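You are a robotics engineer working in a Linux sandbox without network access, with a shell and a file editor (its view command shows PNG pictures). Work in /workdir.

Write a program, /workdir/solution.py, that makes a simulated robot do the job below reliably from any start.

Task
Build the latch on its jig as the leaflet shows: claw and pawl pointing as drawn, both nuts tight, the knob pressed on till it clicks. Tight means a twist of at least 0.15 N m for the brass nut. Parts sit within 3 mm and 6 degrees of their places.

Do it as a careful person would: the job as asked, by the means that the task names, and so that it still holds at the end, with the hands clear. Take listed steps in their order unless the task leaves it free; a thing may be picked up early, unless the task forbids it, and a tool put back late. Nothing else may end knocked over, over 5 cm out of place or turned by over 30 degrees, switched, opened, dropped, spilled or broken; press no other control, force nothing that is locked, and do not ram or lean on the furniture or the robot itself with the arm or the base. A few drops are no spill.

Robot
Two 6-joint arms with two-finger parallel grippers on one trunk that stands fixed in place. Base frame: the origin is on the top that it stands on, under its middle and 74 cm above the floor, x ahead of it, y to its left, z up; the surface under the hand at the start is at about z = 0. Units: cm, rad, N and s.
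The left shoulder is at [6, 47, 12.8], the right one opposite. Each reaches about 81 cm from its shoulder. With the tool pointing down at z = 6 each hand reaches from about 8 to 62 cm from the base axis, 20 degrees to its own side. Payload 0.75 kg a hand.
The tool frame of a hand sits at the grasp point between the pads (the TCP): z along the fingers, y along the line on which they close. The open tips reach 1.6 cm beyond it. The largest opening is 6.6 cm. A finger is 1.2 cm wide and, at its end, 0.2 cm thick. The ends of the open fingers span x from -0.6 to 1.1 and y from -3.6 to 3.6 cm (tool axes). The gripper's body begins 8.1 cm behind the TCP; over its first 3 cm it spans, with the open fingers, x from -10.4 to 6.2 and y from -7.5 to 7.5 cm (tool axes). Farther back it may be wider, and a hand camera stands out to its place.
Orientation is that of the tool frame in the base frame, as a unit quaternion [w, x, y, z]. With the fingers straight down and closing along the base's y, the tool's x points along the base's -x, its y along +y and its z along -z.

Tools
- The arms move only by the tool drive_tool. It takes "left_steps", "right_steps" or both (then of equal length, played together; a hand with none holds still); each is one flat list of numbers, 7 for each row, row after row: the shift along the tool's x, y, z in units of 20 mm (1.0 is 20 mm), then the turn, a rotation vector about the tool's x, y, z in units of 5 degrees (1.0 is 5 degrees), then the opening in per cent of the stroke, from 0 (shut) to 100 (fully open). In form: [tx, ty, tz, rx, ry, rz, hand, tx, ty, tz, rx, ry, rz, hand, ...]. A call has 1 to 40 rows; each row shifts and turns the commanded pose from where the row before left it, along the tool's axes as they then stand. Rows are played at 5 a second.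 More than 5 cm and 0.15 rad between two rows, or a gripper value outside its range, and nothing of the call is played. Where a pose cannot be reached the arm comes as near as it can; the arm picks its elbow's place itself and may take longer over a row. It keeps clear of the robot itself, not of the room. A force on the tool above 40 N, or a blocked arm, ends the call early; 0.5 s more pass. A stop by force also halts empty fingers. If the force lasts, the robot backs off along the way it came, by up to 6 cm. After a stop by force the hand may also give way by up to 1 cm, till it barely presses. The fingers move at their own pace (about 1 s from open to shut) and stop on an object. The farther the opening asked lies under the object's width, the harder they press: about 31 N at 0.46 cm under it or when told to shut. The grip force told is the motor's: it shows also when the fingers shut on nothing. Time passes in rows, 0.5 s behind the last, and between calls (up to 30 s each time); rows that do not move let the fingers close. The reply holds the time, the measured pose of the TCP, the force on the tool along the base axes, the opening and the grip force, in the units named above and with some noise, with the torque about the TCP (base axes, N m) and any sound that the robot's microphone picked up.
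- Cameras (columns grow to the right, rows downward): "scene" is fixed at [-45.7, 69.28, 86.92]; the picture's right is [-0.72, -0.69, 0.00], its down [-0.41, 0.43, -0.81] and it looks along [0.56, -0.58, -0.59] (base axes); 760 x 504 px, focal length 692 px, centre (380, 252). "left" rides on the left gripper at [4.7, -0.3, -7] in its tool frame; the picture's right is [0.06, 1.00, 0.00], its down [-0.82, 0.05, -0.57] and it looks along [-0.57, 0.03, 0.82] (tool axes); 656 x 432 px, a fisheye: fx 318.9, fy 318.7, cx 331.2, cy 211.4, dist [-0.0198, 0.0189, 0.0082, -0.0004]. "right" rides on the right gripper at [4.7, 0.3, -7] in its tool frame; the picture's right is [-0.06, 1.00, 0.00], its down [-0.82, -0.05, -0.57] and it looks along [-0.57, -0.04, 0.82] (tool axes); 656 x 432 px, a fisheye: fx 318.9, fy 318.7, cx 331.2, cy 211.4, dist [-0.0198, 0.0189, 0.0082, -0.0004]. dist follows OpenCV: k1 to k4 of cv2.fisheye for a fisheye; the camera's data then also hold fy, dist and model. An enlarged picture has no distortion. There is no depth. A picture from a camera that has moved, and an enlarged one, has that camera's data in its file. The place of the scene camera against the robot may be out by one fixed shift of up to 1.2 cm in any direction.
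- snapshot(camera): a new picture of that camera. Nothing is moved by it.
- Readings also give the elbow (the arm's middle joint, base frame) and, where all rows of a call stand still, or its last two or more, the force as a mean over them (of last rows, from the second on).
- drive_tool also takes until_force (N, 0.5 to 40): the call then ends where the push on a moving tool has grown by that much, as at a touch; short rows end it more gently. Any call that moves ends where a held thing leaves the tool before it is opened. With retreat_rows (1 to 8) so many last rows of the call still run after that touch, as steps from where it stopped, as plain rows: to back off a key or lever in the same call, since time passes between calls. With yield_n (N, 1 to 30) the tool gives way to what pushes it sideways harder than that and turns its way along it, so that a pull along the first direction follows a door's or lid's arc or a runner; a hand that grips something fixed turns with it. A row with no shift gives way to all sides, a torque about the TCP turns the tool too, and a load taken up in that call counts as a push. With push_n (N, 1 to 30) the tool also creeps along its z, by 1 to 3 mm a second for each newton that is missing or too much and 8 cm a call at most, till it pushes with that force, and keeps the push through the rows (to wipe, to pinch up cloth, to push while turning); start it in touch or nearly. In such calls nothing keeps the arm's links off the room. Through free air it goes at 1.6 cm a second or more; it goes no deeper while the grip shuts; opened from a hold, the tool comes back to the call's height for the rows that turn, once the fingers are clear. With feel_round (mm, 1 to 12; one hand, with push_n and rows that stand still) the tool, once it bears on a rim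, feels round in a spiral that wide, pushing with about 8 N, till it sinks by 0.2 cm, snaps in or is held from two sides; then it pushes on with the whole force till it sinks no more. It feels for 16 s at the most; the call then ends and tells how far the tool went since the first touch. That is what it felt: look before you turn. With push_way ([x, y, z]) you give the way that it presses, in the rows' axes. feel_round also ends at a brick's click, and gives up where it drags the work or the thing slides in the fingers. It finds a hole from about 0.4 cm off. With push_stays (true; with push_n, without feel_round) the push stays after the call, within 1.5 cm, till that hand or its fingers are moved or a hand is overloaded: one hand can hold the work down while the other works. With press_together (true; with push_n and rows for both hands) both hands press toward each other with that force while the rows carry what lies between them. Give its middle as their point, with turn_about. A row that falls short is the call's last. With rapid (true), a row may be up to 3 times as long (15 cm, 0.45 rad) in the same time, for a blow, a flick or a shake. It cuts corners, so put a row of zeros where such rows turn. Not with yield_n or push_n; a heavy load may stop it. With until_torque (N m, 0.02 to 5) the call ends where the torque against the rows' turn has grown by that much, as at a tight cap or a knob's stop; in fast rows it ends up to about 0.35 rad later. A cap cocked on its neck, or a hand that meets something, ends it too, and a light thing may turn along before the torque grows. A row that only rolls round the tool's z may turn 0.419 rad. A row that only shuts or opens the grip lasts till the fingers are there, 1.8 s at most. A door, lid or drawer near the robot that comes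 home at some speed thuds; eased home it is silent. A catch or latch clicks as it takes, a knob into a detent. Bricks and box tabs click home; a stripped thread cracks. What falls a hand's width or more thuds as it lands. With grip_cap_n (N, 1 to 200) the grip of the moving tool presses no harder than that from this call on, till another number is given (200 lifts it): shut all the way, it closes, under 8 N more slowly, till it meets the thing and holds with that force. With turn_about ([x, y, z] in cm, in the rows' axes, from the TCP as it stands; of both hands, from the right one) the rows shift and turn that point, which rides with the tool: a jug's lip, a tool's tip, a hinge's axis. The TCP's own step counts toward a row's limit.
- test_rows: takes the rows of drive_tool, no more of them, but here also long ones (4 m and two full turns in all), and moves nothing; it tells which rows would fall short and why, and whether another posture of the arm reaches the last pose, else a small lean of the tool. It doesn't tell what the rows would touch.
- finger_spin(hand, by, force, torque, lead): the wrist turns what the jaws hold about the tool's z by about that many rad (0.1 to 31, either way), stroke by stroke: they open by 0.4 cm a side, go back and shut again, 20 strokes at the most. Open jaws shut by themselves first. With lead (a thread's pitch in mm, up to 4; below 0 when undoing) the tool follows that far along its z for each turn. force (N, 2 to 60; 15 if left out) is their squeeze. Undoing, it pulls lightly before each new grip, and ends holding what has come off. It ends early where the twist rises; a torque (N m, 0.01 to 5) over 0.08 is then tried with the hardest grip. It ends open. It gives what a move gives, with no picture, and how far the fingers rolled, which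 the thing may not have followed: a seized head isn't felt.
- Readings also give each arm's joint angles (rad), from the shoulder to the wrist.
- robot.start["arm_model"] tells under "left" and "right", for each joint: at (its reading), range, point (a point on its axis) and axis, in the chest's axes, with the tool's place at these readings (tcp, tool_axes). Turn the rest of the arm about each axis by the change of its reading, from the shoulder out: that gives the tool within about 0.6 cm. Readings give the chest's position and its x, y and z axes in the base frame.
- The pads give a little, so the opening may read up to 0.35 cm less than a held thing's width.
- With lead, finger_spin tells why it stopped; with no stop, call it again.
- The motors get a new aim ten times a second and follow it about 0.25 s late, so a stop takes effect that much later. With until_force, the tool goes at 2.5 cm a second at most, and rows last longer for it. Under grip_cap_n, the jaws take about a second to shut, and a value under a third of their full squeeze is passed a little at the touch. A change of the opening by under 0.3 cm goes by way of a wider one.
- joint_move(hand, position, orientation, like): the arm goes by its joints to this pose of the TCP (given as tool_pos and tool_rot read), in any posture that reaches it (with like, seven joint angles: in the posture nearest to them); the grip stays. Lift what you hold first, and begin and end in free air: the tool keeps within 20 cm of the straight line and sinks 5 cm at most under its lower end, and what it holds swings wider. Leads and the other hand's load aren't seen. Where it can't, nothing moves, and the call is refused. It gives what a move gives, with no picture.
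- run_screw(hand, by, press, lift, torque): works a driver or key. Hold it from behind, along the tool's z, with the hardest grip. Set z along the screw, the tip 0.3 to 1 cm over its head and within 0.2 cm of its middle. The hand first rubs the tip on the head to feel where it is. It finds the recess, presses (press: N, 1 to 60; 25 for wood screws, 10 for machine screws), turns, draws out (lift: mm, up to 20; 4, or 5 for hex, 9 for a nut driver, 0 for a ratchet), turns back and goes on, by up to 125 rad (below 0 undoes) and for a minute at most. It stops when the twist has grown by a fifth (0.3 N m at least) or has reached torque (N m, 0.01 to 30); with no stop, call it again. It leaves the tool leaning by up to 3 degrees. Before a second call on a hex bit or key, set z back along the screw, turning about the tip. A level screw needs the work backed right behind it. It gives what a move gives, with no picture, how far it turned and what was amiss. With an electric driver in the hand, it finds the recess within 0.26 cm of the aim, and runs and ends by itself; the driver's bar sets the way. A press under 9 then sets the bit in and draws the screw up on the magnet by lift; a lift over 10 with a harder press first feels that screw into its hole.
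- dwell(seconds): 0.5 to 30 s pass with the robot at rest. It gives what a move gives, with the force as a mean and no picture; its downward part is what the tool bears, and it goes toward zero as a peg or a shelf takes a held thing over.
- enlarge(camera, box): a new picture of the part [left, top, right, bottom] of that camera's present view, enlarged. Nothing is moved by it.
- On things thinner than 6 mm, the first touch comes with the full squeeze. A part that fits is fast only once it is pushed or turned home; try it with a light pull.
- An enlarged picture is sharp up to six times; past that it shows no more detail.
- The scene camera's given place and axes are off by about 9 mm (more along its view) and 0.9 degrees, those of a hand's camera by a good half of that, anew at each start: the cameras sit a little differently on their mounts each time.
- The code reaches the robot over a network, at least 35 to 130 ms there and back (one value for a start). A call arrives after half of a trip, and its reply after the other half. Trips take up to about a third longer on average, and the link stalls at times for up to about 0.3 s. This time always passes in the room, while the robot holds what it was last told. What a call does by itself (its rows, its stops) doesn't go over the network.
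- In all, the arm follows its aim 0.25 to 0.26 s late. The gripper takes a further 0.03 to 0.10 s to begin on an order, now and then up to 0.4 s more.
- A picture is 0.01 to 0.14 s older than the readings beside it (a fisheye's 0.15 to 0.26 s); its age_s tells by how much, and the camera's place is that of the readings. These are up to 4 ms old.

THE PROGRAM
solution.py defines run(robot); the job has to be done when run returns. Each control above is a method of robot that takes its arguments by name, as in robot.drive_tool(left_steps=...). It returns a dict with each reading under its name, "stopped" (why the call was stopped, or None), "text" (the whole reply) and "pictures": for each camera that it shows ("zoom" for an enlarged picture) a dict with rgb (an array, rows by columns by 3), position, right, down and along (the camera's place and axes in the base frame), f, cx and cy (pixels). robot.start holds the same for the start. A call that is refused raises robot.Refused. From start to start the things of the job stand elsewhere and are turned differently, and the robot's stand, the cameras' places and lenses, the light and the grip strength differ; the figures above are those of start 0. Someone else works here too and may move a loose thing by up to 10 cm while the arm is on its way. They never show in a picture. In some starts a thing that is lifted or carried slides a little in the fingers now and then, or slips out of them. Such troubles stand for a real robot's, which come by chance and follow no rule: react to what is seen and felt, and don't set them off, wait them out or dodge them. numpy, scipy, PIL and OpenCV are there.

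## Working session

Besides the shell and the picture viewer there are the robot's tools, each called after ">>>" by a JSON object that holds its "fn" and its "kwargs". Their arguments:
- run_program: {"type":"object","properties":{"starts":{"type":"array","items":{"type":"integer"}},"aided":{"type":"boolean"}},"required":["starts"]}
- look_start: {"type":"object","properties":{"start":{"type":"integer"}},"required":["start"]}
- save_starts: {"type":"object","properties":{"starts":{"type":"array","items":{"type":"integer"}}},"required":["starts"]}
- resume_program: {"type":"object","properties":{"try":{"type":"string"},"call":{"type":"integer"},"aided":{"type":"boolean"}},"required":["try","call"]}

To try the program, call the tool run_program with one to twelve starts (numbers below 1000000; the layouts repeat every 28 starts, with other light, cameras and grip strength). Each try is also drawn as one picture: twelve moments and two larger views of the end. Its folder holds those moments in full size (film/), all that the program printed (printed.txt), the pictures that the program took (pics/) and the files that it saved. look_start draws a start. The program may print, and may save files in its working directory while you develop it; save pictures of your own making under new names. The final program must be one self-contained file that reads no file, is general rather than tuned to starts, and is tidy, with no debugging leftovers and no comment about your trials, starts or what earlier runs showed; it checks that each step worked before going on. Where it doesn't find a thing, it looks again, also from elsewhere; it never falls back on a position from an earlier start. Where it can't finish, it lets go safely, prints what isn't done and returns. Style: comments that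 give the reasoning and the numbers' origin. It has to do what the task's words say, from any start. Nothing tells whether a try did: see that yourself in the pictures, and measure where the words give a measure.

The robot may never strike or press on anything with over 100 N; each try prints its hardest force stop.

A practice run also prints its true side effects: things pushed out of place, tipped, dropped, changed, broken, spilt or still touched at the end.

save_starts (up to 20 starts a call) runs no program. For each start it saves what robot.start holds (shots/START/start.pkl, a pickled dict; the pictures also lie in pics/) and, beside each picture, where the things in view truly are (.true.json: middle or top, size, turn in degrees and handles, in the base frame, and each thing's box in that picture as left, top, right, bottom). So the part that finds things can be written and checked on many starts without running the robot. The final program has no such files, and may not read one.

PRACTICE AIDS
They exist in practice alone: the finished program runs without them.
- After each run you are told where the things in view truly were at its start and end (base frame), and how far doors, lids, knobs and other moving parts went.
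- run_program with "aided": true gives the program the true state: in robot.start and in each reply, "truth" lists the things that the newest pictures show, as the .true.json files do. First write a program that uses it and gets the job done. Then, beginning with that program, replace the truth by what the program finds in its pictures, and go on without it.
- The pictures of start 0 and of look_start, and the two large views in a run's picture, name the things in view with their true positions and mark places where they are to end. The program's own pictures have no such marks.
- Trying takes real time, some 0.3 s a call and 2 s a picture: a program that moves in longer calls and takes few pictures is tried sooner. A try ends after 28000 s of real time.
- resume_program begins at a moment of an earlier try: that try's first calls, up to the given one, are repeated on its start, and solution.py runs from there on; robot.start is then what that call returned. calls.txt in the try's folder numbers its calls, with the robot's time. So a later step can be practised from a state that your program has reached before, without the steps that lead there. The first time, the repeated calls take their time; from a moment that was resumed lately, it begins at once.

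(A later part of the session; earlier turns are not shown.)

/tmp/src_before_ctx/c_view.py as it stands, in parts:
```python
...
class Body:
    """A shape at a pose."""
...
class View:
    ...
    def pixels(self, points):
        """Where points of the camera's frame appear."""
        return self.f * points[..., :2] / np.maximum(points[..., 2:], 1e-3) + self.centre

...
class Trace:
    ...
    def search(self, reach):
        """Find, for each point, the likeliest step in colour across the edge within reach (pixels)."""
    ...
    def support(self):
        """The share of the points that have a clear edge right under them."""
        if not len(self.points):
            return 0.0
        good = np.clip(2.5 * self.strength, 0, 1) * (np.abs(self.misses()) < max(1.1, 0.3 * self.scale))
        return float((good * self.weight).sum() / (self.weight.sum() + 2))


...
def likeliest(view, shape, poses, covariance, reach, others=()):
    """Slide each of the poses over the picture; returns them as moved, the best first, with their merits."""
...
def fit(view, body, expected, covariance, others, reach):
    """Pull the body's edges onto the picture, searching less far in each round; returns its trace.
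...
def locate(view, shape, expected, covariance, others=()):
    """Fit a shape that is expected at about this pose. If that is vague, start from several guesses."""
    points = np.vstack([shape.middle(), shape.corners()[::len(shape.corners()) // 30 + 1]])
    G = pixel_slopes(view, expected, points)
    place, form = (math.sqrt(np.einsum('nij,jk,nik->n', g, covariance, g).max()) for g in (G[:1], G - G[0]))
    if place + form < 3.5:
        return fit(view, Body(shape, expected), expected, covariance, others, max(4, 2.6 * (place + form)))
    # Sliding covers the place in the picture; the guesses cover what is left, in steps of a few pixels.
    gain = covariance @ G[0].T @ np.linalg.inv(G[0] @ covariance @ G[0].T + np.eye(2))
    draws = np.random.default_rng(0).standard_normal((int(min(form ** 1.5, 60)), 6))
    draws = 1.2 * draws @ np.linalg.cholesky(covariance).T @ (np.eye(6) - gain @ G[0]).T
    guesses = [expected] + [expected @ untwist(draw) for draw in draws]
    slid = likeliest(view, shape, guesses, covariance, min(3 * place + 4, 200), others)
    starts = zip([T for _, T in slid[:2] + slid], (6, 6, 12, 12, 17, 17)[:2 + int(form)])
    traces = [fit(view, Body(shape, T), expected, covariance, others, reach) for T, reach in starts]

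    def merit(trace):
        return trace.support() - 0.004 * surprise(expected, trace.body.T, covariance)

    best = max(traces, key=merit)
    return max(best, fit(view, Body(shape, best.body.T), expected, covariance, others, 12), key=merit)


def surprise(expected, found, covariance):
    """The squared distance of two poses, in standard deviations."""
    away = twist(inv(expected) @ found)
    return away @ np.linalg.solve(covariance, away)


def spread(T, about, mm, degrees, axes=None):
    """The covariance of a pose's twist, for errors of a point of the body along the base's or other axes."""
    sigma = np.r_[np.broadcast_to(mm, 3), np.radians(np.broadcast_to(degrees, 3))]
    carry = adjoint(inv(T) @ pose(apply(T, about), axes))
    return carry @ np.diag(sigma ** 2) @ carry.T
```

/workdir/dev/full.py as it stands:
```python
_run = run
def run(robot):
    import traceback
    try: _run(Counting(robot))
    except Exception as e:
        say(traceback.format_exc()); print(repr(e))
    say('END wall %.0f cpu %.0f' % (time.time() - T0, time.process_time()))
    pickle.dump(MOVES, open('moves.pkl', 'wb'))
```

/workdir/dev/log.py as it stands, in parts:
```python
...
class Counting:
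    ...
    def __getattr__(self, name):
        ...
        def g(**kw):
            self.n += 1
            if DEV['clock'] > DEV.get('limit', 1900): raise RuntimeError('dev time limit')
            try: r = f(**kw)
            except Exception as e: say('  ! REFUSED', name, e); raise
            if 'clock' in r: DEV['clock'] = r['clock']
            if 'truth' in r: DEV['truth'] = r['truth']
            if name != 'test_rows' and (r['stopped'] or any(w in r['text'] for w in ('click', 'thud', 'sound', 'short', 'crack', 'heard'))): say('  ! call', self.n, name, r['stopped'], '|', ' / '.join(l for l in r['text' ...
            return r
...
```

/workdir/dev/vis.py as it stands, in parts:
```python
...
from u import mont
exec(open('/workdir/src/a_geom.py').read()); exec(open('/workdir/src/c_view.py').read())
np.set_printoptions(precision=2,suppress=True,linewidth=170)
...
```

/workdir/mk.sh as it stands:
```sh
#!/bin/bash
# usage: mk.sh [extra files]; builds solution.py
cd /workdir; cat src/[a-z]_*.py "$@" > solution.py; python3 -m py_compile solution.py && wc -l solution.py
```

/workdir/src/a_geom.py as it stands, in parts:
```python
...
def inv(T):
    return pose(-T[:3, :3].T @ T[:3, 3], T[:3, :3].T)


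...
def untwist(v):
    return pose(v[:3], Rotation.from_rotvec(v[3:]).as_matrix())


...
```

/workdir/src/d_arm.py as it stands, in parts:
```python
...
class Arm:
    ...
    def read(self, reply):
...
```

```bash
cd /workdir && python3 - <<'E'
s=open('src/c_view.py').read()
a=s.index("    # Sliding covers the place in the picture;")
b=s.index("def surprise(")
s=s[:a]+'''
    def merit(trace):
        return trace.support() - 0.004 * surprise(expected, trace.body.T, covariance)

    # Sliding covers the place in the picture; the guesses cover what is left, in steps of a few pixels.
    # Till a fit is clearly right, new ones are scattered ever more narrowly round the best so far.
    gain = covariance @ G[0].T @ np.linalg.inv(G[0] @ covariance @ G[0].T + np.eye(2))
    scatter = np.linalg.cholesky(covariance).T @ (np.eye(6) - gain @ G[0]).T
    random, centre, traces = np.random.default_rng(0), expected, []
    for width, slide in ((1.2, min(3 * place + 4, 200)), (0.8, 24), (0.4, 24)):
        draws = width * random.standard_normal((int(min(form ** 1.5, 60)), 6)) @ scatter
        slid = likeliest(view, shape, [centre] + [centre @ untwist(d) for d in draws], covariance, slide, others)
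        starts = zip([T for _, T in slid[:2] + slid], (6, 6, 12, 12, 17, 17)[:2 + int(form)])
        traces += [fit(view, Body(shape, T), expected, covariance, others, reach) for T, reach in starts]
        traces.append(fit(view, Body(shape, max(traces, key=merit).body.T), expected, covariance, others, 12))
        best = max(traces, key=merit)
        if form < 4 or best.support() > 0.88:
            break
        centre = best.body.T
    return best


'''+s[b:]
open('src/c_view.py','w').write(s)
E
sed -i "s/DEV.get('limit', 1900)/DEV.get('limit', 2600)/" dev/log.py; ./mk.sh dev/log.py dev/full.py
```

```text
2325 solution.py
```

>>> {"fn": "run_program", "kwargs": {"starts": [200,201,202,203,204,205,206,207,208,209,210,211]}}

```text
start 200: the program ran to its end; ended at 1882 s after 946 calls; force stops 0; side effects: none; picture: runs/032_start200/film.png
truly, at the start (base frame, cm): latch bracket middle [35.3, 29.9, 2.3], turned 170.0 degrees; pivot bolt middle [35.7, -13.7, 1.8], turned -112.0 degrees; pivot bolt middle [36.8, 14.4, 1.8], turned 59.0 degrees; forked claw middle [47.7, -32.6, 0.4], turned 172.0 degrees; latch pawl middle [36.1, -41.4, 1.0], turned 138.0 degrees; cover strap middle [32.3, -30.8, 1.4], turned -67.0 degrees; brass nut middle [10.1, 9.7, 0.8], turned -78.0 degrees; brass nut middle [45.3, -17.6, 0.8], turned 67.0 degrees; release knob middle [43.5, 8.7, 1.3], turned 101.0 degrees; bracket rest middle [32.5, 30.1, 0.6], turned -108.0 degrees; strap rest middle [32.3, -30.8, 0.6], turned -67.0 degrees; leaflet middle [62.4, -2.0, 13.3], turned -90.0 degrees
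truly, at the end (base frame, cm): latch bracket middle [38.4, -1.9, 4.1], turned -88.0 degrees; pivot bolt middle [37.6, 1.1, 4.0], turned -152.0 degrees; pivot bolt middle [38.3, -5.7, 4.0], turned 147.0 degrees; forked claw middle [36.6, -5.6, 3.7], turned -89.0 degrees; latch pawl middle [38.8, 0.0, 4.3], turned -95.0 degrees; cover strap middle [37.9, -2.3, 4.3], turned 96.0 degrees; brass nut middle [37.6, 1.1, 5.3], turned -176.0 degrees; brass nut middle [38.3, -5.7, 5.3], turned 36.0 degrees; release knob middle [40.5, 2.7, 5.4], turned 102.0 degrees; bracket rest middle [32.5, 30.1, 0.6], turned -108.0 degrees; strap rest middle [32.2, -30.9, 0.6], turned -67.0 degrees

start 201: the program ran to its end; ended at 1042 s after 609 calls; force stops 0; side effects: none; picture: runs/032_start201/film.png
truly, at the start (base frame, cm): latch bracket middle [28.5, 0.5, 1.6], turned -33.0 degrees; pivot bolt middle [20.5, 22.7, 1.8], turned 49.0 degrees; pivot bolt middle [39.0, 20.2, 1.8], turned -95.0 degrees; forked claw middle [23.4, -19.5, 0.4], turned -131.0 degrees; latch pawl middle [34.9, -30.4, 1.0], turned 42.0 degrees; cover strap middle [44.8, -18.9, 1.4], turned -113.0 degrees; brass nut middle [41.1, 15.2, 0.8], turned -69.0 degrees; brass nut middle [42.0, -8.7, 0.8], turned -142.0 degrees; release knob middle [26.7, 21.9, 1.3], turned -32.0 degrees; bracket rest middle [38.0, 30.0, 0.6], turned -90.0 degrees; strap rest middle [44.8, -18.9, 0.6], turned -113.0 degrees; leaflet middle [61.5, 4.3, 13.3], turned -93.0 degrees
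truly, at the end (base frame, cm): latch bracket middle [38.5, 3.0, 4.1], turned -89.0 degrees; pivot bolt middle [37.6, 6.1, 4.0], turned -33.0 degrees; pivot bolt middle [38.3, -0.7, 4.0], turned -35.0 degrees; forked claw middle [36.6, -0.5, 3.7], turned -91.0 degrees; latch pawl middle [38.9, 5.1, 4.3], turned -90.0 degrees; cover strap middle [38.0, 2.7, 4.3], turned 95.0 degrees; brass nut middle [37.6, 6.1, 5.3], turned -44.0 degrees; brass nut middle [38.3, -0.7, 5.3], turned 175.0 degrees; release knob middle [40.4, 8.0, 5.4], turned -153.0 degrees; bracket rest middle [38.0, 30.0, 0.6], turned -90.0 degrees; strap rest middle [44.8, -19.0, 0.6], turned -113.0 degrees

start 202: the program ran to its end; ended at 1043 s after 693 calls; force stops 0; side effects: none; picture: runs/032_start202/film.png
truly, at the start (base frame, cm): latch bracket middle [19.9, 9.2, 1.8], turned -116.0 degrees; pivot bolt middle [10.2, -4.2, 1.8], turned -18.0 degrees; pivot bolt middle [32.2, -6.9, 1.8], turned -62.0 degrees; forked claw middle [20.0, -49.7, 0.4], turned -22.0 degrees; latch pawl middle [24.2, -21.1, 1.0], turned -175.0 degrees; cover strap middle [22.9, -37.7, 1.4], turned -92.0 degrees; brass nut middle [5.3, -17.5, 0.8], turned 114.0 degrees; brass nut middle [30.9, -0.4, 0.8], turned 172.0 degrees; release knob middle [8.4, -13.2, 1.3], turned 112.0 degrees; strap rest middle [22.9, -37.7, 0.6], turned -92.0 degrees; leaflet middle [47.4, -7.0, 13.3], turned -90.0 degrees
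truly, at the end (base frame, cm): latch bracket middle [23.4, -6.9, 4.1], turned -90.0 degrees; pivot bolt middle [22.6, -3.9, 4.0], turned -34.0 degrees; pivot bolt middle [23.3, -10.7, 4.0], turned -155.0 degrees; forked claw middle [21.5, -10.6, 3.7], turned -89.0 degrees; latch pawl middle [23.9, -4.9, 4.3], turned -89.0 degrees; cover strap middle [22.9, -7.3, 4.3], turned -84.0 degrees; brass nut middle [22.6, -3.9, 5.3], turned 68.0 degrees; brass nut middle [23.3, -10.7, 5.3], turned 31.0 degrees; release knob middle [25.4, -2.1, 5.4], turned -129.0 degrees; strap rest middle [22.8, -37.7, 0.6], turned -92.0 degrees; bracket rest middle [16.4, 15.3, 0.6], turned -60.0 degrees; leaflet middle [47.4, -7.0, 13.3], turned -90.0 degrees

start 203: the program ran to its end; ended at 1044 s after 651 calls; force stops 0; side effects: none; picture: runs/032_start203/film.png
truly, at the start (base frame, cm): latch bracket middle [21.3, 10.9, 1.1], turned -50.0 degrees; pivot bolt middle [34.8, 3.8, 1.8], turned 23.0 degrees; pivot bolt middle [46.3, -10.6, 1.8], turned -155.0 degrees; forked claw middle [28.8, -29.4, 0.4], turned -172.0 degrees; latch pawl middle [44.5, -44.4, 1.0], turned -70.0 degrees; cover strap middle [40.3, -22.4, 1.4], turned -99.0 degrees; brass nut middle [42.1, 4.8, 0.8], turned -164.0 degrees; brass nut middle [19.3, -16.5, 0.8], turned 171.0 degrees; release knob middle [45.9, -22.3, 1.3], turned -175.0 degrees; bracket rest middle [30.9, 17.7, 0.6], turned -91.0 degrees; strap rest middle [40.3, -22.4, 0.6], turned -99.0 degrees; leaflet middle [61.1, -7.4, 13.3], turned -86.0 degrees
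truly, at the end (base frame, cm): latch bracket middle [38.5, -6.9, 4.1], turned -90.0 degrees; pivot bolt middle [38.3, -10.7, 4.0], turned -94.0 degrees; pivot bolt middle [37.6, -3.9, 4.0], turned 146.0 degrees; forked claw middle [36.6, -10.5, 3.7], turned -91.0 degrees; latch pawl middle [38.9, -4.9, 4.3], turned -89.0 degrees; cover strap middle [37.9, -7.3, 4.3], turned -84.0 degrees; brass nut middle [38.3, -10.7, 5.3], turned 102.0 degrees; brass nut middle [37.6, -3.9, 5.3], turned 91.0 degrees; release knob middle [40.4, -2.1, 5.4], turned -100.0 degrees; strap rest middle [40.2, -22.4, 0.6], turned -99.0 degrees; bracket rest middle [30.9, 17.7, 0.6], turned -91.0 degrees

start 204: the program ran to its end; ended at 1310 s after 784 calls; force stops 0; side effects: none; picture: runs/032_start204/film.png
truly, at the start (base frame, cm): latch bracket middle [22.9, 27.6, 1.6], turned -105.0 degrees; pivot bolt middle [29.8, 12.2, 1.8], turned -69.0 degrees; pivot bolt middle [20.7, 1.8, 1.8], turned 160.0 degrees; forked claw middle [25.9, -20.1, 0.4], turned 89.0 degrees; latch pawl middle [38.6, -44.7, 1.0], turned 130.0 degrees; cover strap middle [40.8, -26.5, 1.4], turned -125.0 degrees; brass nut middle [25.0, -37.7, 0.8], turned -98.0 degrees; brass nut middle [24.4, -29.2, 0.8], turned 20.0 degrees; release knob middle [37.1, 5.9, 1.3], turned -100.0 degrees; leaflet middle [53.1, 3.7, 13.3], turned -93.0 degrees; bracket rest middle [32.3, 27.6, 0.6], turned -54.0 degrees; strap rest middle [40.8, -26.5, 0.6], turned -125.0 degrees
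truly, at the end (base frame, cm): latch bracket middle [33.4, -6.9, 4.1], turned -90.0 degrees; pivot bolt middle [33.3, -10.7, 4.0], turned -34.0 degrees; pivot bolt middle [32.6, -3.9, 4.0], turned -154.0 degrees; forked claw middle [31.6, -10.5, 3.7], turned -90.0 degrees; latch pawl middle [33.9, -4.9, 4.3], turned -88.0 degrees; cover strap middle [32.9, -7.3, 4.3], turned -84.0 degrees; brass nut middle [32.6, -3.9, 5.3], turned -99.0 degrees; brass nut middle [33.3, -10.7, 5.3], turned 48.0 degrees; release knob middle [35.3, -2.0, 5.4], turned -70.0 degrees; bracket rest middle [32.2, 27.6, 0.6], turned -54.0 degrees; strap rest middle [40.8, -26.5, 0.6], turned -126.0 degrees

start 205: the program ran to its end; ended at 1201 s after 804 calls; force stops 0; side effects: none; picture: runs/032_start205/film.png
truly, at the start (base frame, cm): latch bracket middle [18.9, 23.2, 2.3], turned -91.0 degrees; pivot bolt middle [29.7, 20.2, 1.8], turned -67.0 degrees; pivot bolt middle [9.8, 4.8, 1.8], turned -102.0 degrees; forked claw middle [37.3, 11.2, 0.4], turned 45.0 degrees; latch pawl middle [15.5, -11.5, 1.0], turned 173.0 degrees; cover strap middle [29.7, -15.4, 1.4], turned -99.0 degrees; brass nut middle [17.6, 7.2, 0.8], turned -131.0 degrees; brass nut middle [15.8, -27.1, 0.8], turned -159.0 degrees; release knob middle [13.7, -1.3, 1.3], turned 115.0 degrees; strap rest middle [29.7, -15.4, 0.6], turned -99.0 degrees; leaflet middle [52.5, 4.7, 13.3], turned -90.0 degrees; bracket rest middle [14.8, 24.2, 0.6], turned -65.0 degrees
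truly, at the end (base frame, cm): latch bracket middle [28.4, 3.0, 4.1], turned -90.0 degrees; pivot bolt middle [27.6, 6.1, 4.0], turned 26.0 degrees; pivot bolt middle [28.3, -0.7, 4.0], turned 27.0 degrees; forked claw middle [26.6, -0.6, 3.7], turned -91.0 degrees; latch pawl middle [29.0, 5.2, 4.3], turned -88.0 degrees; cover strap middle [28.0, 2.7, 4.3], turned 96.0 degrees; brass nut middle [27.6, 6.1, 5.3], turned 2.0 degrees; brass nut middle [28.3, -0.7, 5.3], turned 169.0 degrees; release knob middle [30.3, 8.0, 5.4], turned 24.0 degrees; bracket rest middle [14.7, 24.3, 0.6], turned -65.0 degrees; strap rest middle [29.7, -15.5, 0.6], turned -99.0 degrees

start 206: the program ran to its end; ended at 1039 s after 600 calls; force stops 0; side effects: none; picture: runs/032_start206/film.png
truly, at the start (base frame, cm): latch bracket middle [26.9, 12.3, 2.0], turned 149.0 degrees; pivot bolt middle [11.4, -0.9, 1.8], turned -14.0 degrees; pivot bolt middle [41.4, -0.7, 1.8], turned -99.0 degrees; forked claw middle [20.2, -2.2, 0.4], turned 99.0 degrees; latch pawl middle [32.4, -22.2, 1.0], turned 22.0 degrees; cover strap middle [39.5, -36.6, 1.4], turned -72.0 degrees; brass nut middle [23.9, -17.7, 0.8], turned -100.0 degrees; brass nut middle [18.7, -12.3, 0.8], turned -25.0 degrees; release knob middle [26.3, -31.5, 1.3], turned 131.0 degrees; bracket rest middle [23.4, 17.7, 0.6], turned -99.0 degrees; leaflet middle [54.9, -15.3, 13.3], turned -87.0 degrees; strap rest middle [39.5, -36.6, 0.6], turned -72.0 degrees
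truly, at the end (base frame, cm): latch bracket middle [33.4, -6.9, 4.1], turned -89.0 degrees; pivot bolt middle [32.6, -3.9, 4.0], turned -34.0 degrees; pivot bolt middle [33.3, -10.7, 4.0], turned 85.0 degrees; forked claw middle [31.6, -10.5, 3.7], turned -90.0 degrees; latch pawl middle [33.9, -4.8, 4.3], turned -88.0 degrees; cover strap middle [32.9, -7.3, 4.3], turned 96.0 degrees; brass nut middle [33.3, -10.7, 5.3], turned 136.0 degrees; brass nut middle [32.6, -3.9, 5.3], turned -136.0 degrees; release knob middle [35.3, -2.0, 5.4], turned 55.0 degrees; strap rest middle [39.4, -36.7, 0.6], turned -72.0 degrees; bracket rest middle [23.4, 17.8, 0.6], turned -98.0 degrees; leaflet middle [54.9, -15.3, 13.3], turned -87.0 degrees

start 207: the program ran to its end; ended at 1170 s after 691 calls; force stops 0; side effects: none; picture: runs/032_start207/film.png
truly, at the start (base frame, cm): latch bracket middle [22.0, 23.6, 1.6], turned -26.0 degrees; pivot bolt middle [12.7, -10.2, 1.8], turned -31.0 degrees; pivot bolt middle [39.1, 10.2, 1.8], turned -111.0 degrees; forked claw middle [44.4, -47.2, 0.4], turned 150.0 degrees; latch pawl middle [23.5, -45.6, 1.0], turned -6.0 degrees; cover strap middle [44.7, -34.8, 1.4], turned -112.0 degrees; brass nut middle [18.3, -1.5, 0.8], turned 64.0 degrees; brass nut middle [19.8, -11.1, 0.8], turned 97.0 degrees; release knob middle [31.6, -29.9, 1.3], turned -91.0 degrees; leaflet middle [56.2, -3.1, 13.3], turned -91.0 degrees; bracket rest middle [29.6, 26.1, 0.6], turned -66.0 degrees; strap rest middle [44.7, -34.8, 0.6], turned -112.0 degrees
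truly, at the end (base frame, cm): latch bracket middle [33.4, -6.9, 4.1], turned -90.0 degrees; pivot bolt middle [32.6, -3.9, 4.0], turned 27.0 degrees; pivot bolt middle [33.3, -10.7, 4.0], turned 26.0 degrees; forked claw middle [31.6, -10.5, 3.7], turned -90.0 degrees; latch pawl middle [33.9, -4.9, 4.3], turned -91.0 degrees; cover strap middle [33.0, -7.3, 4.3], turned 96.0 degrees; brass nut middle [32.6, -3.9, 5.3], turned 61.0 degrees; brass nut middle [33.3, -10.7, 5.3], turned -15.0 degrees; release knob middle [35.4, -2.2, 5.4], turned 74.0 degrees; strap rest middle [44.7, -34.8, 0.6], turned -112.0 degrees; bracket rest middle [29.6, 26.2, 0.6], turned -67.0 degrees

start 208: the program ran to its end; ended at 1216 s after 706 calls; force stops 0; side effects: none; picture: runs/032_start208/film.png
truly, at the start (base frame, cm): latch bracket middle [30.4, 14.6, 1.1], turned -170.0 degrees; pivot bolt middle [24.2, -35.0, 1.8], turned -175.0 degrees; pivot bolt middle [21.9, -20.5, 1.8], turned 95.0 degrees; forked claw middle [12.3, -30.0, 0.4], turned 16.0 degrees; latch pawl middle [25.2, -53.5, 1.0], turned 161.0 degrees; cover strap middle [31.9, -28.5, 1.4], turned -115.0 degrees; brass nut middle [36.3, 4.7, 0.8], turned 56.0 degrees; brass nut middle [12.8, -13.4, 0.8], turned -171.0 degrees; release knob middle [18.6, -26.5, 1.3], turned -65.0 degrees; strap rest middle [31.9, -28.5, 0.6], turned -115.0 degrees
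truly, at the end (base frame, cm): latch bracket middle [33.5, -11.9, 4.1], turned -90.0 degrees; pivot bolt middle [32.6, -8.9, 4.0], turned 146.0 degrees; pivot bolt middle [33.3, -15.7, 4.0], turned -155.0 degrees; forked claw middle [31.6, -15.5, 3.7], turned -90.0 degrees; latch pawl middle [33.9, -9.9, 4.3], turned -88.0 degrees; cover strap middle [32.9, -12.3, 4.3], turned 96.0 degrees; brass nut middle [33.3, -15.7, 5.3], turned 59.0 degrees; brass nut middle [32.6, -8.9, 5.3], turned 68.0 degrees; release knob middle [35.4, -7.0, 5.4], turned 54.0 degrees; strap rest middle [31.9, -28.5, 0.6], turned -115.0 degrees; leaflet middle [57.4, -16.5, 13.3], turned -91.0 degrees; bracket rest middle [21.8, 9.9, 0.6], turned -89.0 degrees

start 209: the program ran to its end; ended at 1343 s after 813 calls; force stops 0; side effects: none; picture: runs/032_start209/film.png
truly, at the start (base frame, cm): latch bracket middle [38.3, 36.1, 2.3], turned 141.0 degrees; pivot bolt middle [26.9, 10.8, 1.8], turned -156.0 degrees; pivot bolt middle [26.3, 4.9, 1.8], turned 58.0 degrees; forked claw middle [39.5, -27.4, 0.4], turned -78.0 degrees; latch pawl middle [25.7, -2.1, 1.0], turned -158.0 degrees; cover strap middle [30.7, -20.0, 1.4], turned -64.0 degrees; brass nut middle [16.9, -34.0, 0.8], turned 75.0 degrees; brass nut middle [41.0, 15.4, 0.8], turned -15.0 degrees; release knob middle [30.5, 19.6, 1.3], turned 177.0 degrees; bracket rest middle [35.8, 34.1, 0.6], turned -87.0 degrees; strap rest middle [30.7, -20.0, 0.6], turned -64.0 degrees; leaflet middle [61.0, 7.4, 13.3], turned -90.0 degrees
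truly, at the end (base frame, cm): latch bracket middle [38.5, 3.0, 4.1], turned -91.0 degrees; pivot bolt middle [37.6, 6.1, 4.0], turned -154.0 degrees; pivot bolt middle [38.3, -0.7, 4.0], turned 25.0 degrees; forked claw middle [36.6, -0.5, 3.7], turned -90.0 degrees; latch pawl middle [38.9, 5.1, 4.3], turned -90.0 degrees; cover strap middle [37.9, 2.7, 4.3], turned 96.0 degrees; brass nut middle [38.3, -0.7, 5.3], turned -120.0 degrees; brass nut middle [37.6, 6.1, 5.3], turned 80.0 degrees; release knob middle [40.4, 7.9, 5.4], turned -48.0 degrees; bracket rest middle [35.8, 34.1, 0.6], turned -87.0 degrees; strap rest middle [30.7, -20.1, 0.6], turned -64.0 degrees

start 210: the program ran to its end; ended at 1414 s after 769 calls; force stops 0; side effects: none; picture: runs/032_start210/film.png
truly, at the start (base frame, cm): latch bracket middle [18.7, 7.9, 1.5], turned -147.0 degrees; pivot bolt middle [41.6, 8.1, 1.8], turned 70.0 degrees; pivot bolt middle [30.0, 17.5, 1.8], turned -167.0 degrees; forked claw middle [20.4, 3.2, 0.4], turned 73.0 degrees; latch pawl middle [19.7, -32.2, 1.0], turned 141.0 degrees; cover strap middle [32.0, -12.4, 1.4], turned -70.0 degrees; brass nut middle [39.6, -14.7, 0.8], turned -90.0 degrees; brass nut middle [41.9, -35.3, 0.8], turned 131.0 degrees; release knob middle [7.3, -4.9, 1.3], turned -95.0 degrees; leaflet middle [57.4, 3.0, 13.3], turned -90.0 degrees; strap rest middle [32.0, -12.4, 0.6], turned -70.0 degrees; bracket rest middle [33.0, 30.0, 0.6], turned -90.0 degrees
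truly, at the end (base frame, cm): latch bracket middle [33.5, 3.0, 4.1], turned -91.0 degrees; pivot bolt middle [33.3, -0.7, 4.0], turned 26.0 degrees; pivot bolt middle [32.6, 6.1, 4.0], turned -94.0 degrees; forked claw middle [31.6, -0.5, 3.7], turned -91.0 degrees; latch pawl middle [34.0, 5.1, 4.3], turned -89.0 degrees; cover strap middle [33.0, 2.7, 4.3], turned 96.0 degrees; brass nut middle [32.6, 6.1, 5.3], turned -32.0 degrees; brass nut middle [33.3, -0.7, 5.3], turned 140.0 degrees; release knob middle [35.4, 8.0, 5.4], turned 144.0 degrees; bracket rest middle [33.0, 30.0, 0.6], turned -90.0 degrees; strap rest middle [31.9, -12.5, 0.6], turned -70.0 degrees

start 211: the program ran to its end; ended at 1265 s after 814 calls; force stops 0; side effects: none; picture: runs/032_start211/film.png
truly, at the start (base frame, cm): latch bracket middle [42.3, 28.3, 2.3], turned -102.0 degrees; pivot bolt middle [34.3, -19.7, 1.8], turned -55.0 degrees; pivot bolt middle [25.6, -10.1, 1.8], turned 158.0 degrees; forked claw middle [16.0, 0.3, 0.4], turned -75.0 degrees; latch pawl middle [24.0, -16.9, 1.0], turned -173.0 degrees; cover strap middle [32.1, -30.9, 1.4], turned -57.0 degrees; brass nut middle [4.9, 11.4, 0.8], turned 12.0 degrees; brass nut middle [10.2, -26.5, 0.8], turned -33.0 degrees; release knob middle [18.2, -26.9, 1.3], turned -164.0 degrees; strap rest middle [32.1, -30.9, 0.6], turned -57.0 degrees; leaflet middle [55.1, -8.0, 13.3], turned -89.0 degrees; bracket rest middle [44.1, 24.6, 0.6], turned -113.0 degrees
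truly, at the end (base frame, cm): latch bracket middle [33.4, -2.0, 4.1], turned -89.0 degrees; pivot bolt middle [32.6, 1.1, 4.0], turned -34.0 degrees; pivot bolt middle [33.3, -5.7, 4.0], turned -154.0 degrees; forked claw middle [31.6, -5.6, 3.7], turned -90.0 degrees; latch pawl middle [33.9, 0.2, 4.3], turned -89.0 degrees; cover strap middle [32.9, -2.3, 4.3], turned 96.0 degrees; brass nut middle [32.6, 1.1, 5.3], turned -131.0 degrees; brass nut middle [33.3, -5.7, 5.3], turned 149.0 degrees; release knob middle [35.4, 3.0, 5.4], turned -105.0 degrees; strap rest middle [32.1, -30.9, 0.6], turned -56.0 degrees; bracket rest middle [44.1, 24.6, 0.6], turned -113.0 degrees; leaflet middle [55.1, -8.0, 13.3], turned -89.0 degrees
```

```bash
cd /workdir && cat > dev/sum.py <<'E'
import sys,glob,re
for f in sorted(sum((glob.glob('/workdir/runs/%s_*/log.txt'%r) for r in sys.argv[1:]),[])):
    L=open(f).read().split('\n')
    print('==',f.split('/')[3], L[-2][:80])
    tw=[];cur=None;att=0;atts=[]
    for i,l in enumerate(L):
        if ' tighten ' in l:
            t=float(re.search(r'\[(.*?)\]',l)[1].split()[2]); cur=max(cur or 0,t)
        elif cur is not None and '! call' not in l: tw.append(cur); cur=None
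        if ' heights ' in l: pass
        if re.search(r'creep 9.5',l): att+=1
        if 'CHECKPOINT' in l: atts.append(att); att=0
        if re.search('RECOVER|RELAY|STRAIGHTEN|FAILED|REFUSED|heard|thud|crack',l) or ('! call' in l and 'torque' not in l and 'twist' not in l): print('   ',l[:210])
    print('    twist',tw,'attempts',atts[1:])
E
python3 dev/sum.py 032
```

```text
== 032_start200  1882 END wall 2791 cpu 326
     1074   ! call 612 drive_tool None | left joints allow a turn about the tool's z of: [5.061, -0.873] / heard: snap
     1094 STRAIGHTEN pawl -6.16
     1137 STRAIGHTEN pawl -5.95
     1180 STRAIGHTEN pawl -5.94
     1225 RECOVER Trouble('the pawl does not point as drawn')
     1227 STRAIGHTEN pawl -5.60
     1259 STRAIGHTEN pawl -5.88
     1306 STRAIGHTEN pawl -5.60
     1351 RECOVER Trouble('the pawl does not point as drawn')
     1353 STRAIGHTEN pawl -5.62
     1397 STRAIGHTEN pawl -5.69
     1430 STRAIGHTEN pawl -3.01
     1479 RECOVER Trouble('the pawl does not point as drawn')
     1481 STRAIGHTEN pawl -5.48
     1514 STRAIGHTEN pawl -3.73
     1559 STRAIGHTEN pawl -5.38
     1603 RECOVER Trouble('the pawl does not point as drawn')
     1606 STRAIGHTEN pawl -5.26
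     1651 STRAIGHTEN pawl -5.33
     1696 STRAIGHTEN pawl -5.05
     1729 RECOVER Trouble('the pawl does not point as drawn')
     1732 STRAIGHTEN pawl -5.11
     1777 STRAIGHTEN pawl -5.03
     1821 STRAIGHTEN pawl -5.09
    twist [0.39, 0.4] attempts [1, 4, 1, 2, 1, 1, 1, 2, 6]
== 032_start201  1042 END wall 1706 cpu 202
     1001   ! call 595 drive_tool None | left joints allow a turn about the tool's z of: [0.698, -5.236] / heard: snap
    twist [0.28, 0.28] attempts [1, 5, 1, 2, 1, 2, 4, 1, 2]
== 032_start202  1042 END wall 1767 cpu 204
      319 RECOVER Trouble('the pawl does not sit right')
      398 RELAY claw right 1.58 0.11 [143.36  61.24   0.  ] 0.01 0.00
     1011   ! call 681 drive_tool None | right joints allow a turn about the tool's z of: [3.142, -2.793] / heard: snap
    twist [0.38, 0.39] attempts [2, 1, 1, 2, 1, 2, 1, 1, 3]
== 032_start203  1044 END wall 1671 cpu 190
      265 RELAY bracket left 1.72 0.00 [175.26  46.55   0.  ] 0.84 0.00
      272 RECOVER Missing('the bracket is lost from sight')
      727 RELAY right nut left 0.77 0.11 [205.   0.   0.] 0.00 0.00
     1012   ! call 639 drive_tool None | right joints allow a turn about the tool's z of: [5.585, -0.349] / heard: snap
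    twist [0.36, 0.39] attempts [3, 2, 1, 1, 1, 2, 3, 1, 3]
== 032_start204  1310 END wall 2129 cpu 308
      336 RECOVER Trouble('the left bolt does not go in')
     1264   ! call 770 drive_tool None | left joints allow a turn about the tool's z of: [1.047, -4.887] / heard: snap
    twist [0.45, 0.31] attempts [13, 4, 2, 1, 2, 1, 2, 1, 3]
== 032_start205  1201 END wall 1938 cpu 273
      379 RECOVER Missing('the pawl is lost from sight')
      482 RELAY claw left 1.20 0.00 [118.76 -86.64   0.  ] 0.02 0.00
     1156   ! call 790 drive_tool None | left joints allow a turn about the tool's z of: [2.094, -3.84] / heard: snap
    twist [0.38, 0.35] attempts [3, 4, 2, 1, 1, 4, 1, 1, 2]
== 032_start206  1039 END wall 1677 cpu 207
      266   ! call 150 drive_tool stopped in row 15 (right hand): the held thing left the tool; the commanded pose is now the measured one | right joints allow a turn about the tool's z of: [3.84, -2.094] / stopped
      266 RECOVER Missing('the bracket is lost from sight')
     1009   ! call 588 drive_tool None | right joints allow a turn about the tool's z of: [5.236, -0.698] / heard: snap
    twist [0.4, 0.39] attempts [2, 3, 1, 1, 1, 1, 1, 2, 1]
== 032_start207  1170 END wall 1925 cpu 292
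      261 RECOVER Missing('the bolt is lost from sight')
      342 RELAY bracket left 1.17 0.00 [124.21 150.91   0.  ] 8.38 0.00
      475   ! call 292 drive_tool None | right hand out of reach, approached as far as the arm can: row 1 (row 1: the arm would meet the robot's body; short by 0.4 cm and 0.0 rad) / right joints allow a turn about 
      475 RECOVER Trouble('the right arm fell short')
     1138   ! call 679 drive_tool None | right joints allow a turn about the tool's z of: [5.236, -0.698] / heard: snap
    twist [0.35, 0.38] attempts [4, 1, 1, 1, 2, 1, 2, 1, 1]
== 032_start208  1216 END wall 2093 cpu 332
      429 RECOVER Missing('the pawl is lost from sight')
      886 RELAY right nut left 0.65 0.00 [205.   0.   0.] 0.01 0.00
     1181   ! call 694 drive_tool None | right joints allow a turn about the tool's z of: [5.411, -0.524] / heard: snap
    twist [0.33, 0.34] attempts [7, 4, 2, 1, 1, 2, 1, 1, 1]
== 032_start209  1343 END wall 2089 cpu 247
      467 RECOVER Trouble('the pawl does not sit right')
     1295   ! call 799 drive_tool None | left joints allow a turn about the tool's z of: [5.236, -0.698] / heard: snap
    twist [0.35, 0.41] attempts [5, 6, 1, 4, 2, 2, 2, 4, 3]
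== 032_start210  1414 END wall 2348 cpu 401
      666   ! call 328 drive_tool stopped in row 8 (right hand): the held thing left the tool; the commanded pose is now the measured one | right joints allow a turn about the tool's z of: [4.014, -2.094] / stopped
      666 RECOVER Missing('the strap is lost from sight')
      767 RELAY left nut right 0.65 0.00 [205.   0.   0.] 0.00 0.00
     1337   ! call 739 drive_tool None | left joints allow a turn about the tool's z of: [1.92, -4.189] / heard: snap
     1341 RECOVER Trouble('the knob does not sit right')
    twist [0.38, 0.41] attempts [1, 8, 2, 2, 2, 1, 1, 7, 1]
== 032_start211  1265 END wall 1932 cpu 226
      291 RECOVER Trouble('the left bolt does not go in')
     1211   ! call 799 drive_tool None | right joints allow a turn about the tool's z of: [0.524, -5.585] / heard: snap
    twist [0.3, 0.36] attempts [14, 3, 1, 2, 1, 3, 2, 4, 1]
```

```bash
cd /workdir && grep -n "INSPECT\|CHECKPOINT\|PLAN" runs/032_start200/log.txt | cut -c1-200 | head -40; grep -n " pawl ok" runs/032_start200/log.txt | cut -c1-200 | sed -n 1,40p
```

```text
31:   85 CHECKPOINT bearings call 32 wall 119 cpu 19 rss 220 MB
32:   85 PLAN left bolt right 0.83 0.11 0.04
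69:  151 INSPECT left bolt [0.09 0.47] [-0.14] 0.77 1.43
70:  151 CHECKPOINT left bolt call 63 wall 219 cpu 33 rss 220 MB
71:  151 PLAN right bolt left 1.45 0.44 0.01
150:  253 INSPECT right bolt [ 0.04 -0.16] [-0.83] 0.39 0.20
151:  253 CHECKPOINT right bolt call 118 wall 405 cpu 64 rss 220 MB
152:  253 PLAN bracket left 3.18 1.78 0.07
195:  336 INSPECT bracket [-0.45 -0.7 ] [-0.17 -0.01] 0.42 1.28
198:  346 CHECKPOINT bracket call 154 wall 607 cpu 102 rss 220 MB
199:  346 PLAN pawl right 1.07 0.44 0.13
264:  424 INSPECT pawl [-0.19 -0.18] [0.38] 1.18 -0.68
265:  424 CHECKPOINT pawl call 201 wall 767 cpu 126 rss 220 MB
266:  424 PLAN claw right 0.88 0.11 0.09
313:  479 INSPECT claw [ 0.01 -0.03] [0.27] 0.31 0.10
314:  479 CHECKPOINT claw call 235 wall 880 cpu 139 rss 220 MB
315:  479 PLAN strap right 1.71 0.11 0.09
356:  533 INSPECT strap [-0.05 -0.67] [-0.16  0.18] 0.35 -0.07
357:  533 CHECKPOINT strap call 266 wall 972 cpu 149 rss 220 MB
358:  544 PLAN left nut left 0.92 0.00 0.09
461:  752 INSPECT left nut [ 0.16 -0.38] [0.78] 0.52 0.00
462:  752 CHECKPOINT left nut call 411 wall 1347 cpu 169 rss 220 MB
463:  752 PLAN right nut right 0.58 0.00 0.17
553:  924 INSPECT right nut [0.56 0.13] [0.61] 0.78 -0.00
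554:  924 CHECKPOINT right nut call 524 wall 1580 cpu 178 rss 220 MB
555:  924 PLAN knob left 0.84 0.11 0.15
692: 1078 INSPECT knob [3.15 1.34] [0.1] 0.08 0.00
693: 1078 CHECKPOINT knob call 616 wall 1881 cpu 238 rss 220 MB
930: 1869 INSPECT left bolt [0.18 0.25] [-0.75] 0.90 1.50
931: 1869 INSPECT right bolt [ 0.05 -0.16] [-1.09] 0.30 0.15
932: 1869 INSPECT bracket [-0.51 -0.74] [-0.31 -0.02] 0.49 1.36
933: 1869 INSPECT pawl [ 0.32 -0.81] [0.32] 2.31 -4.98
934: 1869 INSPECT claw [-0.07  0.14] [0.46] 0.38 1.01
935: 1869 INSPECT strap [-0.09 -0.71] [-0.26  0.14] 0.39 -0.08
936: 1869 INSPECT left nut [ 0.   -0.38] [0.75] 0.56 -0.00
937: 1869 INSPECT right nut [0.57 0.14] [0.66] 0.76 -0.00
938: 1869 INSPECT knob [3.   0.77] [1.34] 0.52 -0.00
15:   57   v10 l pawl ok sup 0.94 shown 0.68 sur 0 [-0.39  2.4   1.44] [-0.01  0.   -0.01] post 0.95 
200:  358   v39 r pawl ok sup 0.88 shown 0.82 sur 4 [0.37 4.63 0.26] [ 0.07  0.   -0.79] post 0.87 
204:  363   v40 r pawl ok sup 0.86 shown 0.78 sur 1 [ 0.09 -0.18 -0.19] [0.   0.03 0.03] post 0.85 
209:  372   v41 r pawl ok sup 0.88 shown 0.67 sur 2 [-0.9  -0.29  0.59] [-0.24  0.78  0.63] post 0.86 
212:  382   v42 r pawl ok sup 0.88 shown 0.66 sur 1 [0.22 0.19 0.09] [-0.01  0.3   0.39] post 0.87 
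218:  386   v43 r pawl ok sup 0.89 shown 0.67 sur 2 [-0.21 -0.25 -0.41] [-0.09  0.34 -0.08] post 0.86 
230:  395   v44 r pawl ok sup 0.89 shown 0.65 sur 0 [-0.19  0.07 -0.12] [0.09 0.11 0.2 ] post 0.89 
237:  402   v45 r pawl ok sup 0.87 shown 0.66 sur 1 [ 0.19 -0.09 -0.07] [ 0.01  0.02 -0.1 ] post 0.85 
250:  410   v46 r pawl ok sup 0.88 shown 0.64 sur 0 [-0.04  0.16  0.23] [-0.21  0.45  0.28] post 0.86 
258:  419   v47 r pawl ok sup 0.92 shown 0.59 sur 0 [ 0.15  0.13 -0.17] [ 0.21 -0.41 -0.02] post 0.90 
263:  424   v48 r pawl ok sup 0.82 shown 0.79 sur 0 [-0.17 -0.17  0.19] [-0.32  1.14 -0.69] post 0.81 
695: 1094   v95 r pawl ok sup 0.96 shown 0.43 sur 6 [-1.22 -1.32  0.94] [-0.93 -0.56 -5.48] post 0.95 
707: 1137   v98 r pawl ok sup 0.98 shown 0.43 sur 3 [-1.26 -1.21  1.64] [-2.02 -1.28 -5.94] post 0.97 
719: 1180   v101 r pawl ok sup 0.96 shown 0.43 sur 3 [-1.24 -1.14  1.32] [-1.98 -1.3  -5.93] post 0.96 
731: 1225   v104 r pawl ok sup 0.95 shown 0.48 sur 5 [-2.57 -0.96  1.08] [-2.04 -1.18 -5.69] post 0.94 
734: 1227   v105 r pawl ok sup 0.94 shown 0.46 sur 7 [ 0.94 -0.29 -0.04] [-0.11 -0.32  0.08] post 0.90 
746: 1259   v108 r pawl ok sup 0.96 shown 0.29 sur 1 [-0.85 -0.54 -0.57] [ 0.33  0.23 -5.88] post 0.96 
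758: 1306   v111 r pawl ok sup 0.96 shown 0.44 sur 3 [-1.34 -1.14  1.59] [-2.11 -1.28 -5.59] post 0.98 
770: 1351   v114 r pawl ok sup 0.97 shown 0.44 sur 3 [-1.44 -1.07  1.26] [-1.92 -1.52 -5.68] post 0.96 
773: 1353   v115 r pawl ok sup 0.98 shown 0.44 sur 0 [-0.08  0.07  0.8 ] [-0.17 -0.29  0.07] post 0.97 
785: 1397   v118 r pawl ok sup 0.97 shown 0.42 sur 2 [-1.28 -1.2   1.4 ] [-1.37 -1.17 -5.69] post 0.96 
797: 1430   v121 r pawl ok sup 0.90 shown 0.24 sur 2 [-1.31 -0.38 -0.67] [ 1.17  1.25 -3.01] post 0.92 
809: 1479   v124 r pawl ok sup 0.98 shown 0.45 sur 5 [-1.43 -0.99  1.83] [-1.86 -1.27 -5.47] post 0.97 
812: 1481   v125 r pawl ok sup 0.95 shown 0.44 sur 0 [ 0.03 -0.01  0.3 ] [ 0.04 -0.12 -0.09] post 0.95 
824: 1514   v128 r pawl ok sup 0.92 shown 0.22 sur 0 [-0.69 -0.84  0.49] [-0.2  -0.13 -3.73] post 0.92 
836: 1559   v131 r pawl ok sup 0.98 shown 0.44 sur 4 [-1.41 -1.03  1.54] [-1.83 -1.17 -5.37] post 0.96 
849: 1603   v134 r pawl ok sup 0.98 shown 0.43 sur 3 [-1.36 -0.92  1.47] [-2.11 -1.14 -5.33] post 0.97 
852: 1606   v135 r pawl ok sup 0.98 shown 0.44 sur 2 [0.14 0.55 1.46] [-0.04 -0.26  0.14] post 0.98 
864: 1651   v138 r pawl ok sup 0.98 shown 0.43 sur 3 [-1.37 -0.97  1.58] [-1.56 -0.92 -5.32] post 0.97 
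876: 1696   v141 r pawl ok sup 0.97 shown 0.44 sur 3 [-1.49 -1.13  1.44] [-2.08 -1.12 -5.04] post 0.98 
888: 1729   v144 r pawl ok sup 0.95 shown 0.35 sur 2 [-1.15 -0.49  0.23] [-0.    1.09 -5.56] post 0.95 
891: 1732   v145 r pawl ok sup 0.97 shown 0.30 sur 1 [ 0.09  0.18 -0.82] [ 0.01 -0.08  0.46] post 0.94 
903: 1777   v148 r pawl ok sup 0.96 shown 0.46 sur 3 [-1.44 -1.04  1.39] [-2.27 -1.21 -5.02] post 0.95 
915: 1821   v151 r pawl ok sup 0.97 shown 0.46 sur 4 [-1.43 -0.81  1.71] [-2.28 -1.41 -5.04] post 0.95 
927: 1866   v154 r pawl ok sup 0.96 shown 0.47 sur 3 [-1.62 -1.    1.43] [-2.06 -1.09 -4.96] post 0.96 
```

```bash
cd /workdir && awk '$1>=1060 && $1<=1185' runs/032_start200/log.txt | cut -c1-200
```

```text
 1060 creep 5 [-0.99 -1.39 -0.34]
 1060 miss [1.72]
 1060 creep 3.50 [-1.15 -0.   -2.82]
 1060 miss [1.23]
 1062 creep 2.50 [-0.72 -0.69 -2.67]
 1062 miss [1.06]
 1063 down 11.80 [-0.58 -0.71 -0.17] [ 3.3 -4.5  4.9]
 1064 down 9.80 [-0.13 -1.12  1.85] [ 3.  -4.5  7.2]
 1065 down 7.30 [ 0.53 -2.15  2.69] [ 2.9 -5.5  3. ]
 1066 down 4.30 [ 0.34 -2.55  1.9 ] [ 5.3 -7.6  2.7]
 1068 down 0.00 [ 0.33 -2.41  1.96] [ 5.9 -7.9  3.4]
 1068   v93 l jig ok sup 0.77 shown 0.19 sur 0 [-0.11 -0.1   0.02] [-0.01  0.04 -0.02] post 0.77 
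 1068   v93 l knob ok sup 0.76 shown 0.83 sur 0 [-0.01  0.05  0.15] [-0.04  0.05  0.11] post 0.76 
 1068 load knob 17.00 [-0.06  0.03 -0.08] [-0.01  0.05 -0.12]
 1068 heights [1.98]
 1068 before release [ 3.05  1.11  1.98 -0.33 -0.94 90.4 ]
 1072 push 2 [ 2.2 -4.8  2.6] False
 1074   ! call 612 drive_tool None | left joints allow a turn about the tool's z of: [5.061, -0.873] / heard: snap
 1074 push 5 [ 3.5 -6.   9.1] True
 1078   v94 l jig ok sup 0.81 shown 0.25 sur 0 [0.03 0.11 0.1 ] [ 0.09 -0.01 -0.01] post 0.82 
 1078   v94 l knob ok sup 0.88 shown 1.00 sur 7 [ 0.72 -2.7   0.37] [0.09 0.02 0.3 ] post 0.90 
 1078 INSPECT knob [3.15 1.34] [0.1] 0.08 0.00
 1078 CHECKPOINT knob call 616 wall 1881 cpu 238 rss 220 MB
 1094   v95 r jig ok sup 0.93 shown 0.54 sur 2 [-0.79 -0.42 -0.65] [-0.02  0.18 -0.06] post 0.91 
 1094   v95 r pawl ok sup 0.96 shown 0.43 sur 6 [-1.22 -1.32  0.94] [-0.93 -0.56 -5.48] post 0.95 
 1094 STRAIGHTEN pawl -6.16
 1109   v96 l knob ok sup 0.98 shown 1.00 sur 0 [-0.16  0.01  0.13] [ 0.01 -0.09 -0.24] post 0.98 
 1109 refound 0.18
 1111 creep 28 [ 1.2   1.13 -1.42]
 1112 creep 20 [2.52 2.32 1.01]
 1112   v97 l knob ok sup 0.98 shown 1.00 sur 1 [ 0.22 -0.15 -0.08] [ 0.09  0.03 -0.28] post 0.98 
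 1114 creep 13 [-0.73  0.78 -2.8 ]
 1115 creep 8 [-0.32 -0.15  1.42]
 1116 creep 4 [0.39 0.22 0.77]
 1119 grip knob 16.90 18.00 [ 0.36 -0.05  0.52  0.   -0.   -0.  ]
 1137   v98 r jig ok sup 0.89 shown 0.53 sur 0 [ 0.04 -0.11 -0.23] [ 0.01  0.03 -0.08] post 0.92 
 1137   v98 r pawl ok sup 0.98 shown 0.43 sur 3 [-1.26 -1.21  1.64] [-2.02 -1.28 -5.94] post 0.97 
 1137 STRAIGHTEN pawl -5.95
 1152   v99 l knob ok sup 0.98 shown 1.00 sur 0 [ 0.32 -0.61 -0.07] [ 0.43  0.06 -0.11] post 0.98 
 1152 refound 0.65
 1154 creep 28 [ 1.04  0.98 -0.24]
 1155 creep 20 [1.54 0.03 2.39]
 1155   v100 l knob ok sup 0.98 shown 1.00 sur 0 [-0.14 -0.07 -0.05] [ 0.21  0.16 -0.08] post 0.97 
 1157 creep 13 [-0.36  0.15 -1.23]
 1158 creep 8 [ 0.18  0.86 -0.02]
 1160 creep 4 [ 0.31 -0.25  1.64]
 1162 grip knob 16.70 18.00 [ 0.05 -0.24  0.5   0.    0.   -0.  ]
 1180   v101 r jig ok sup 0.91 shown 0.53 sur 1 [ 0.04 -0.04 -0.46] [ 0.09  0.05 -0.08] post 0.92 
 1180   v101 r pawl ok sup 0.96 shown 0.43 sur 3 [-1.24 -1.14  1.32] [-1.98 -1.3  -5.93] post 0.96 
 1180 STRAIGHTEN pawl -5.94
```

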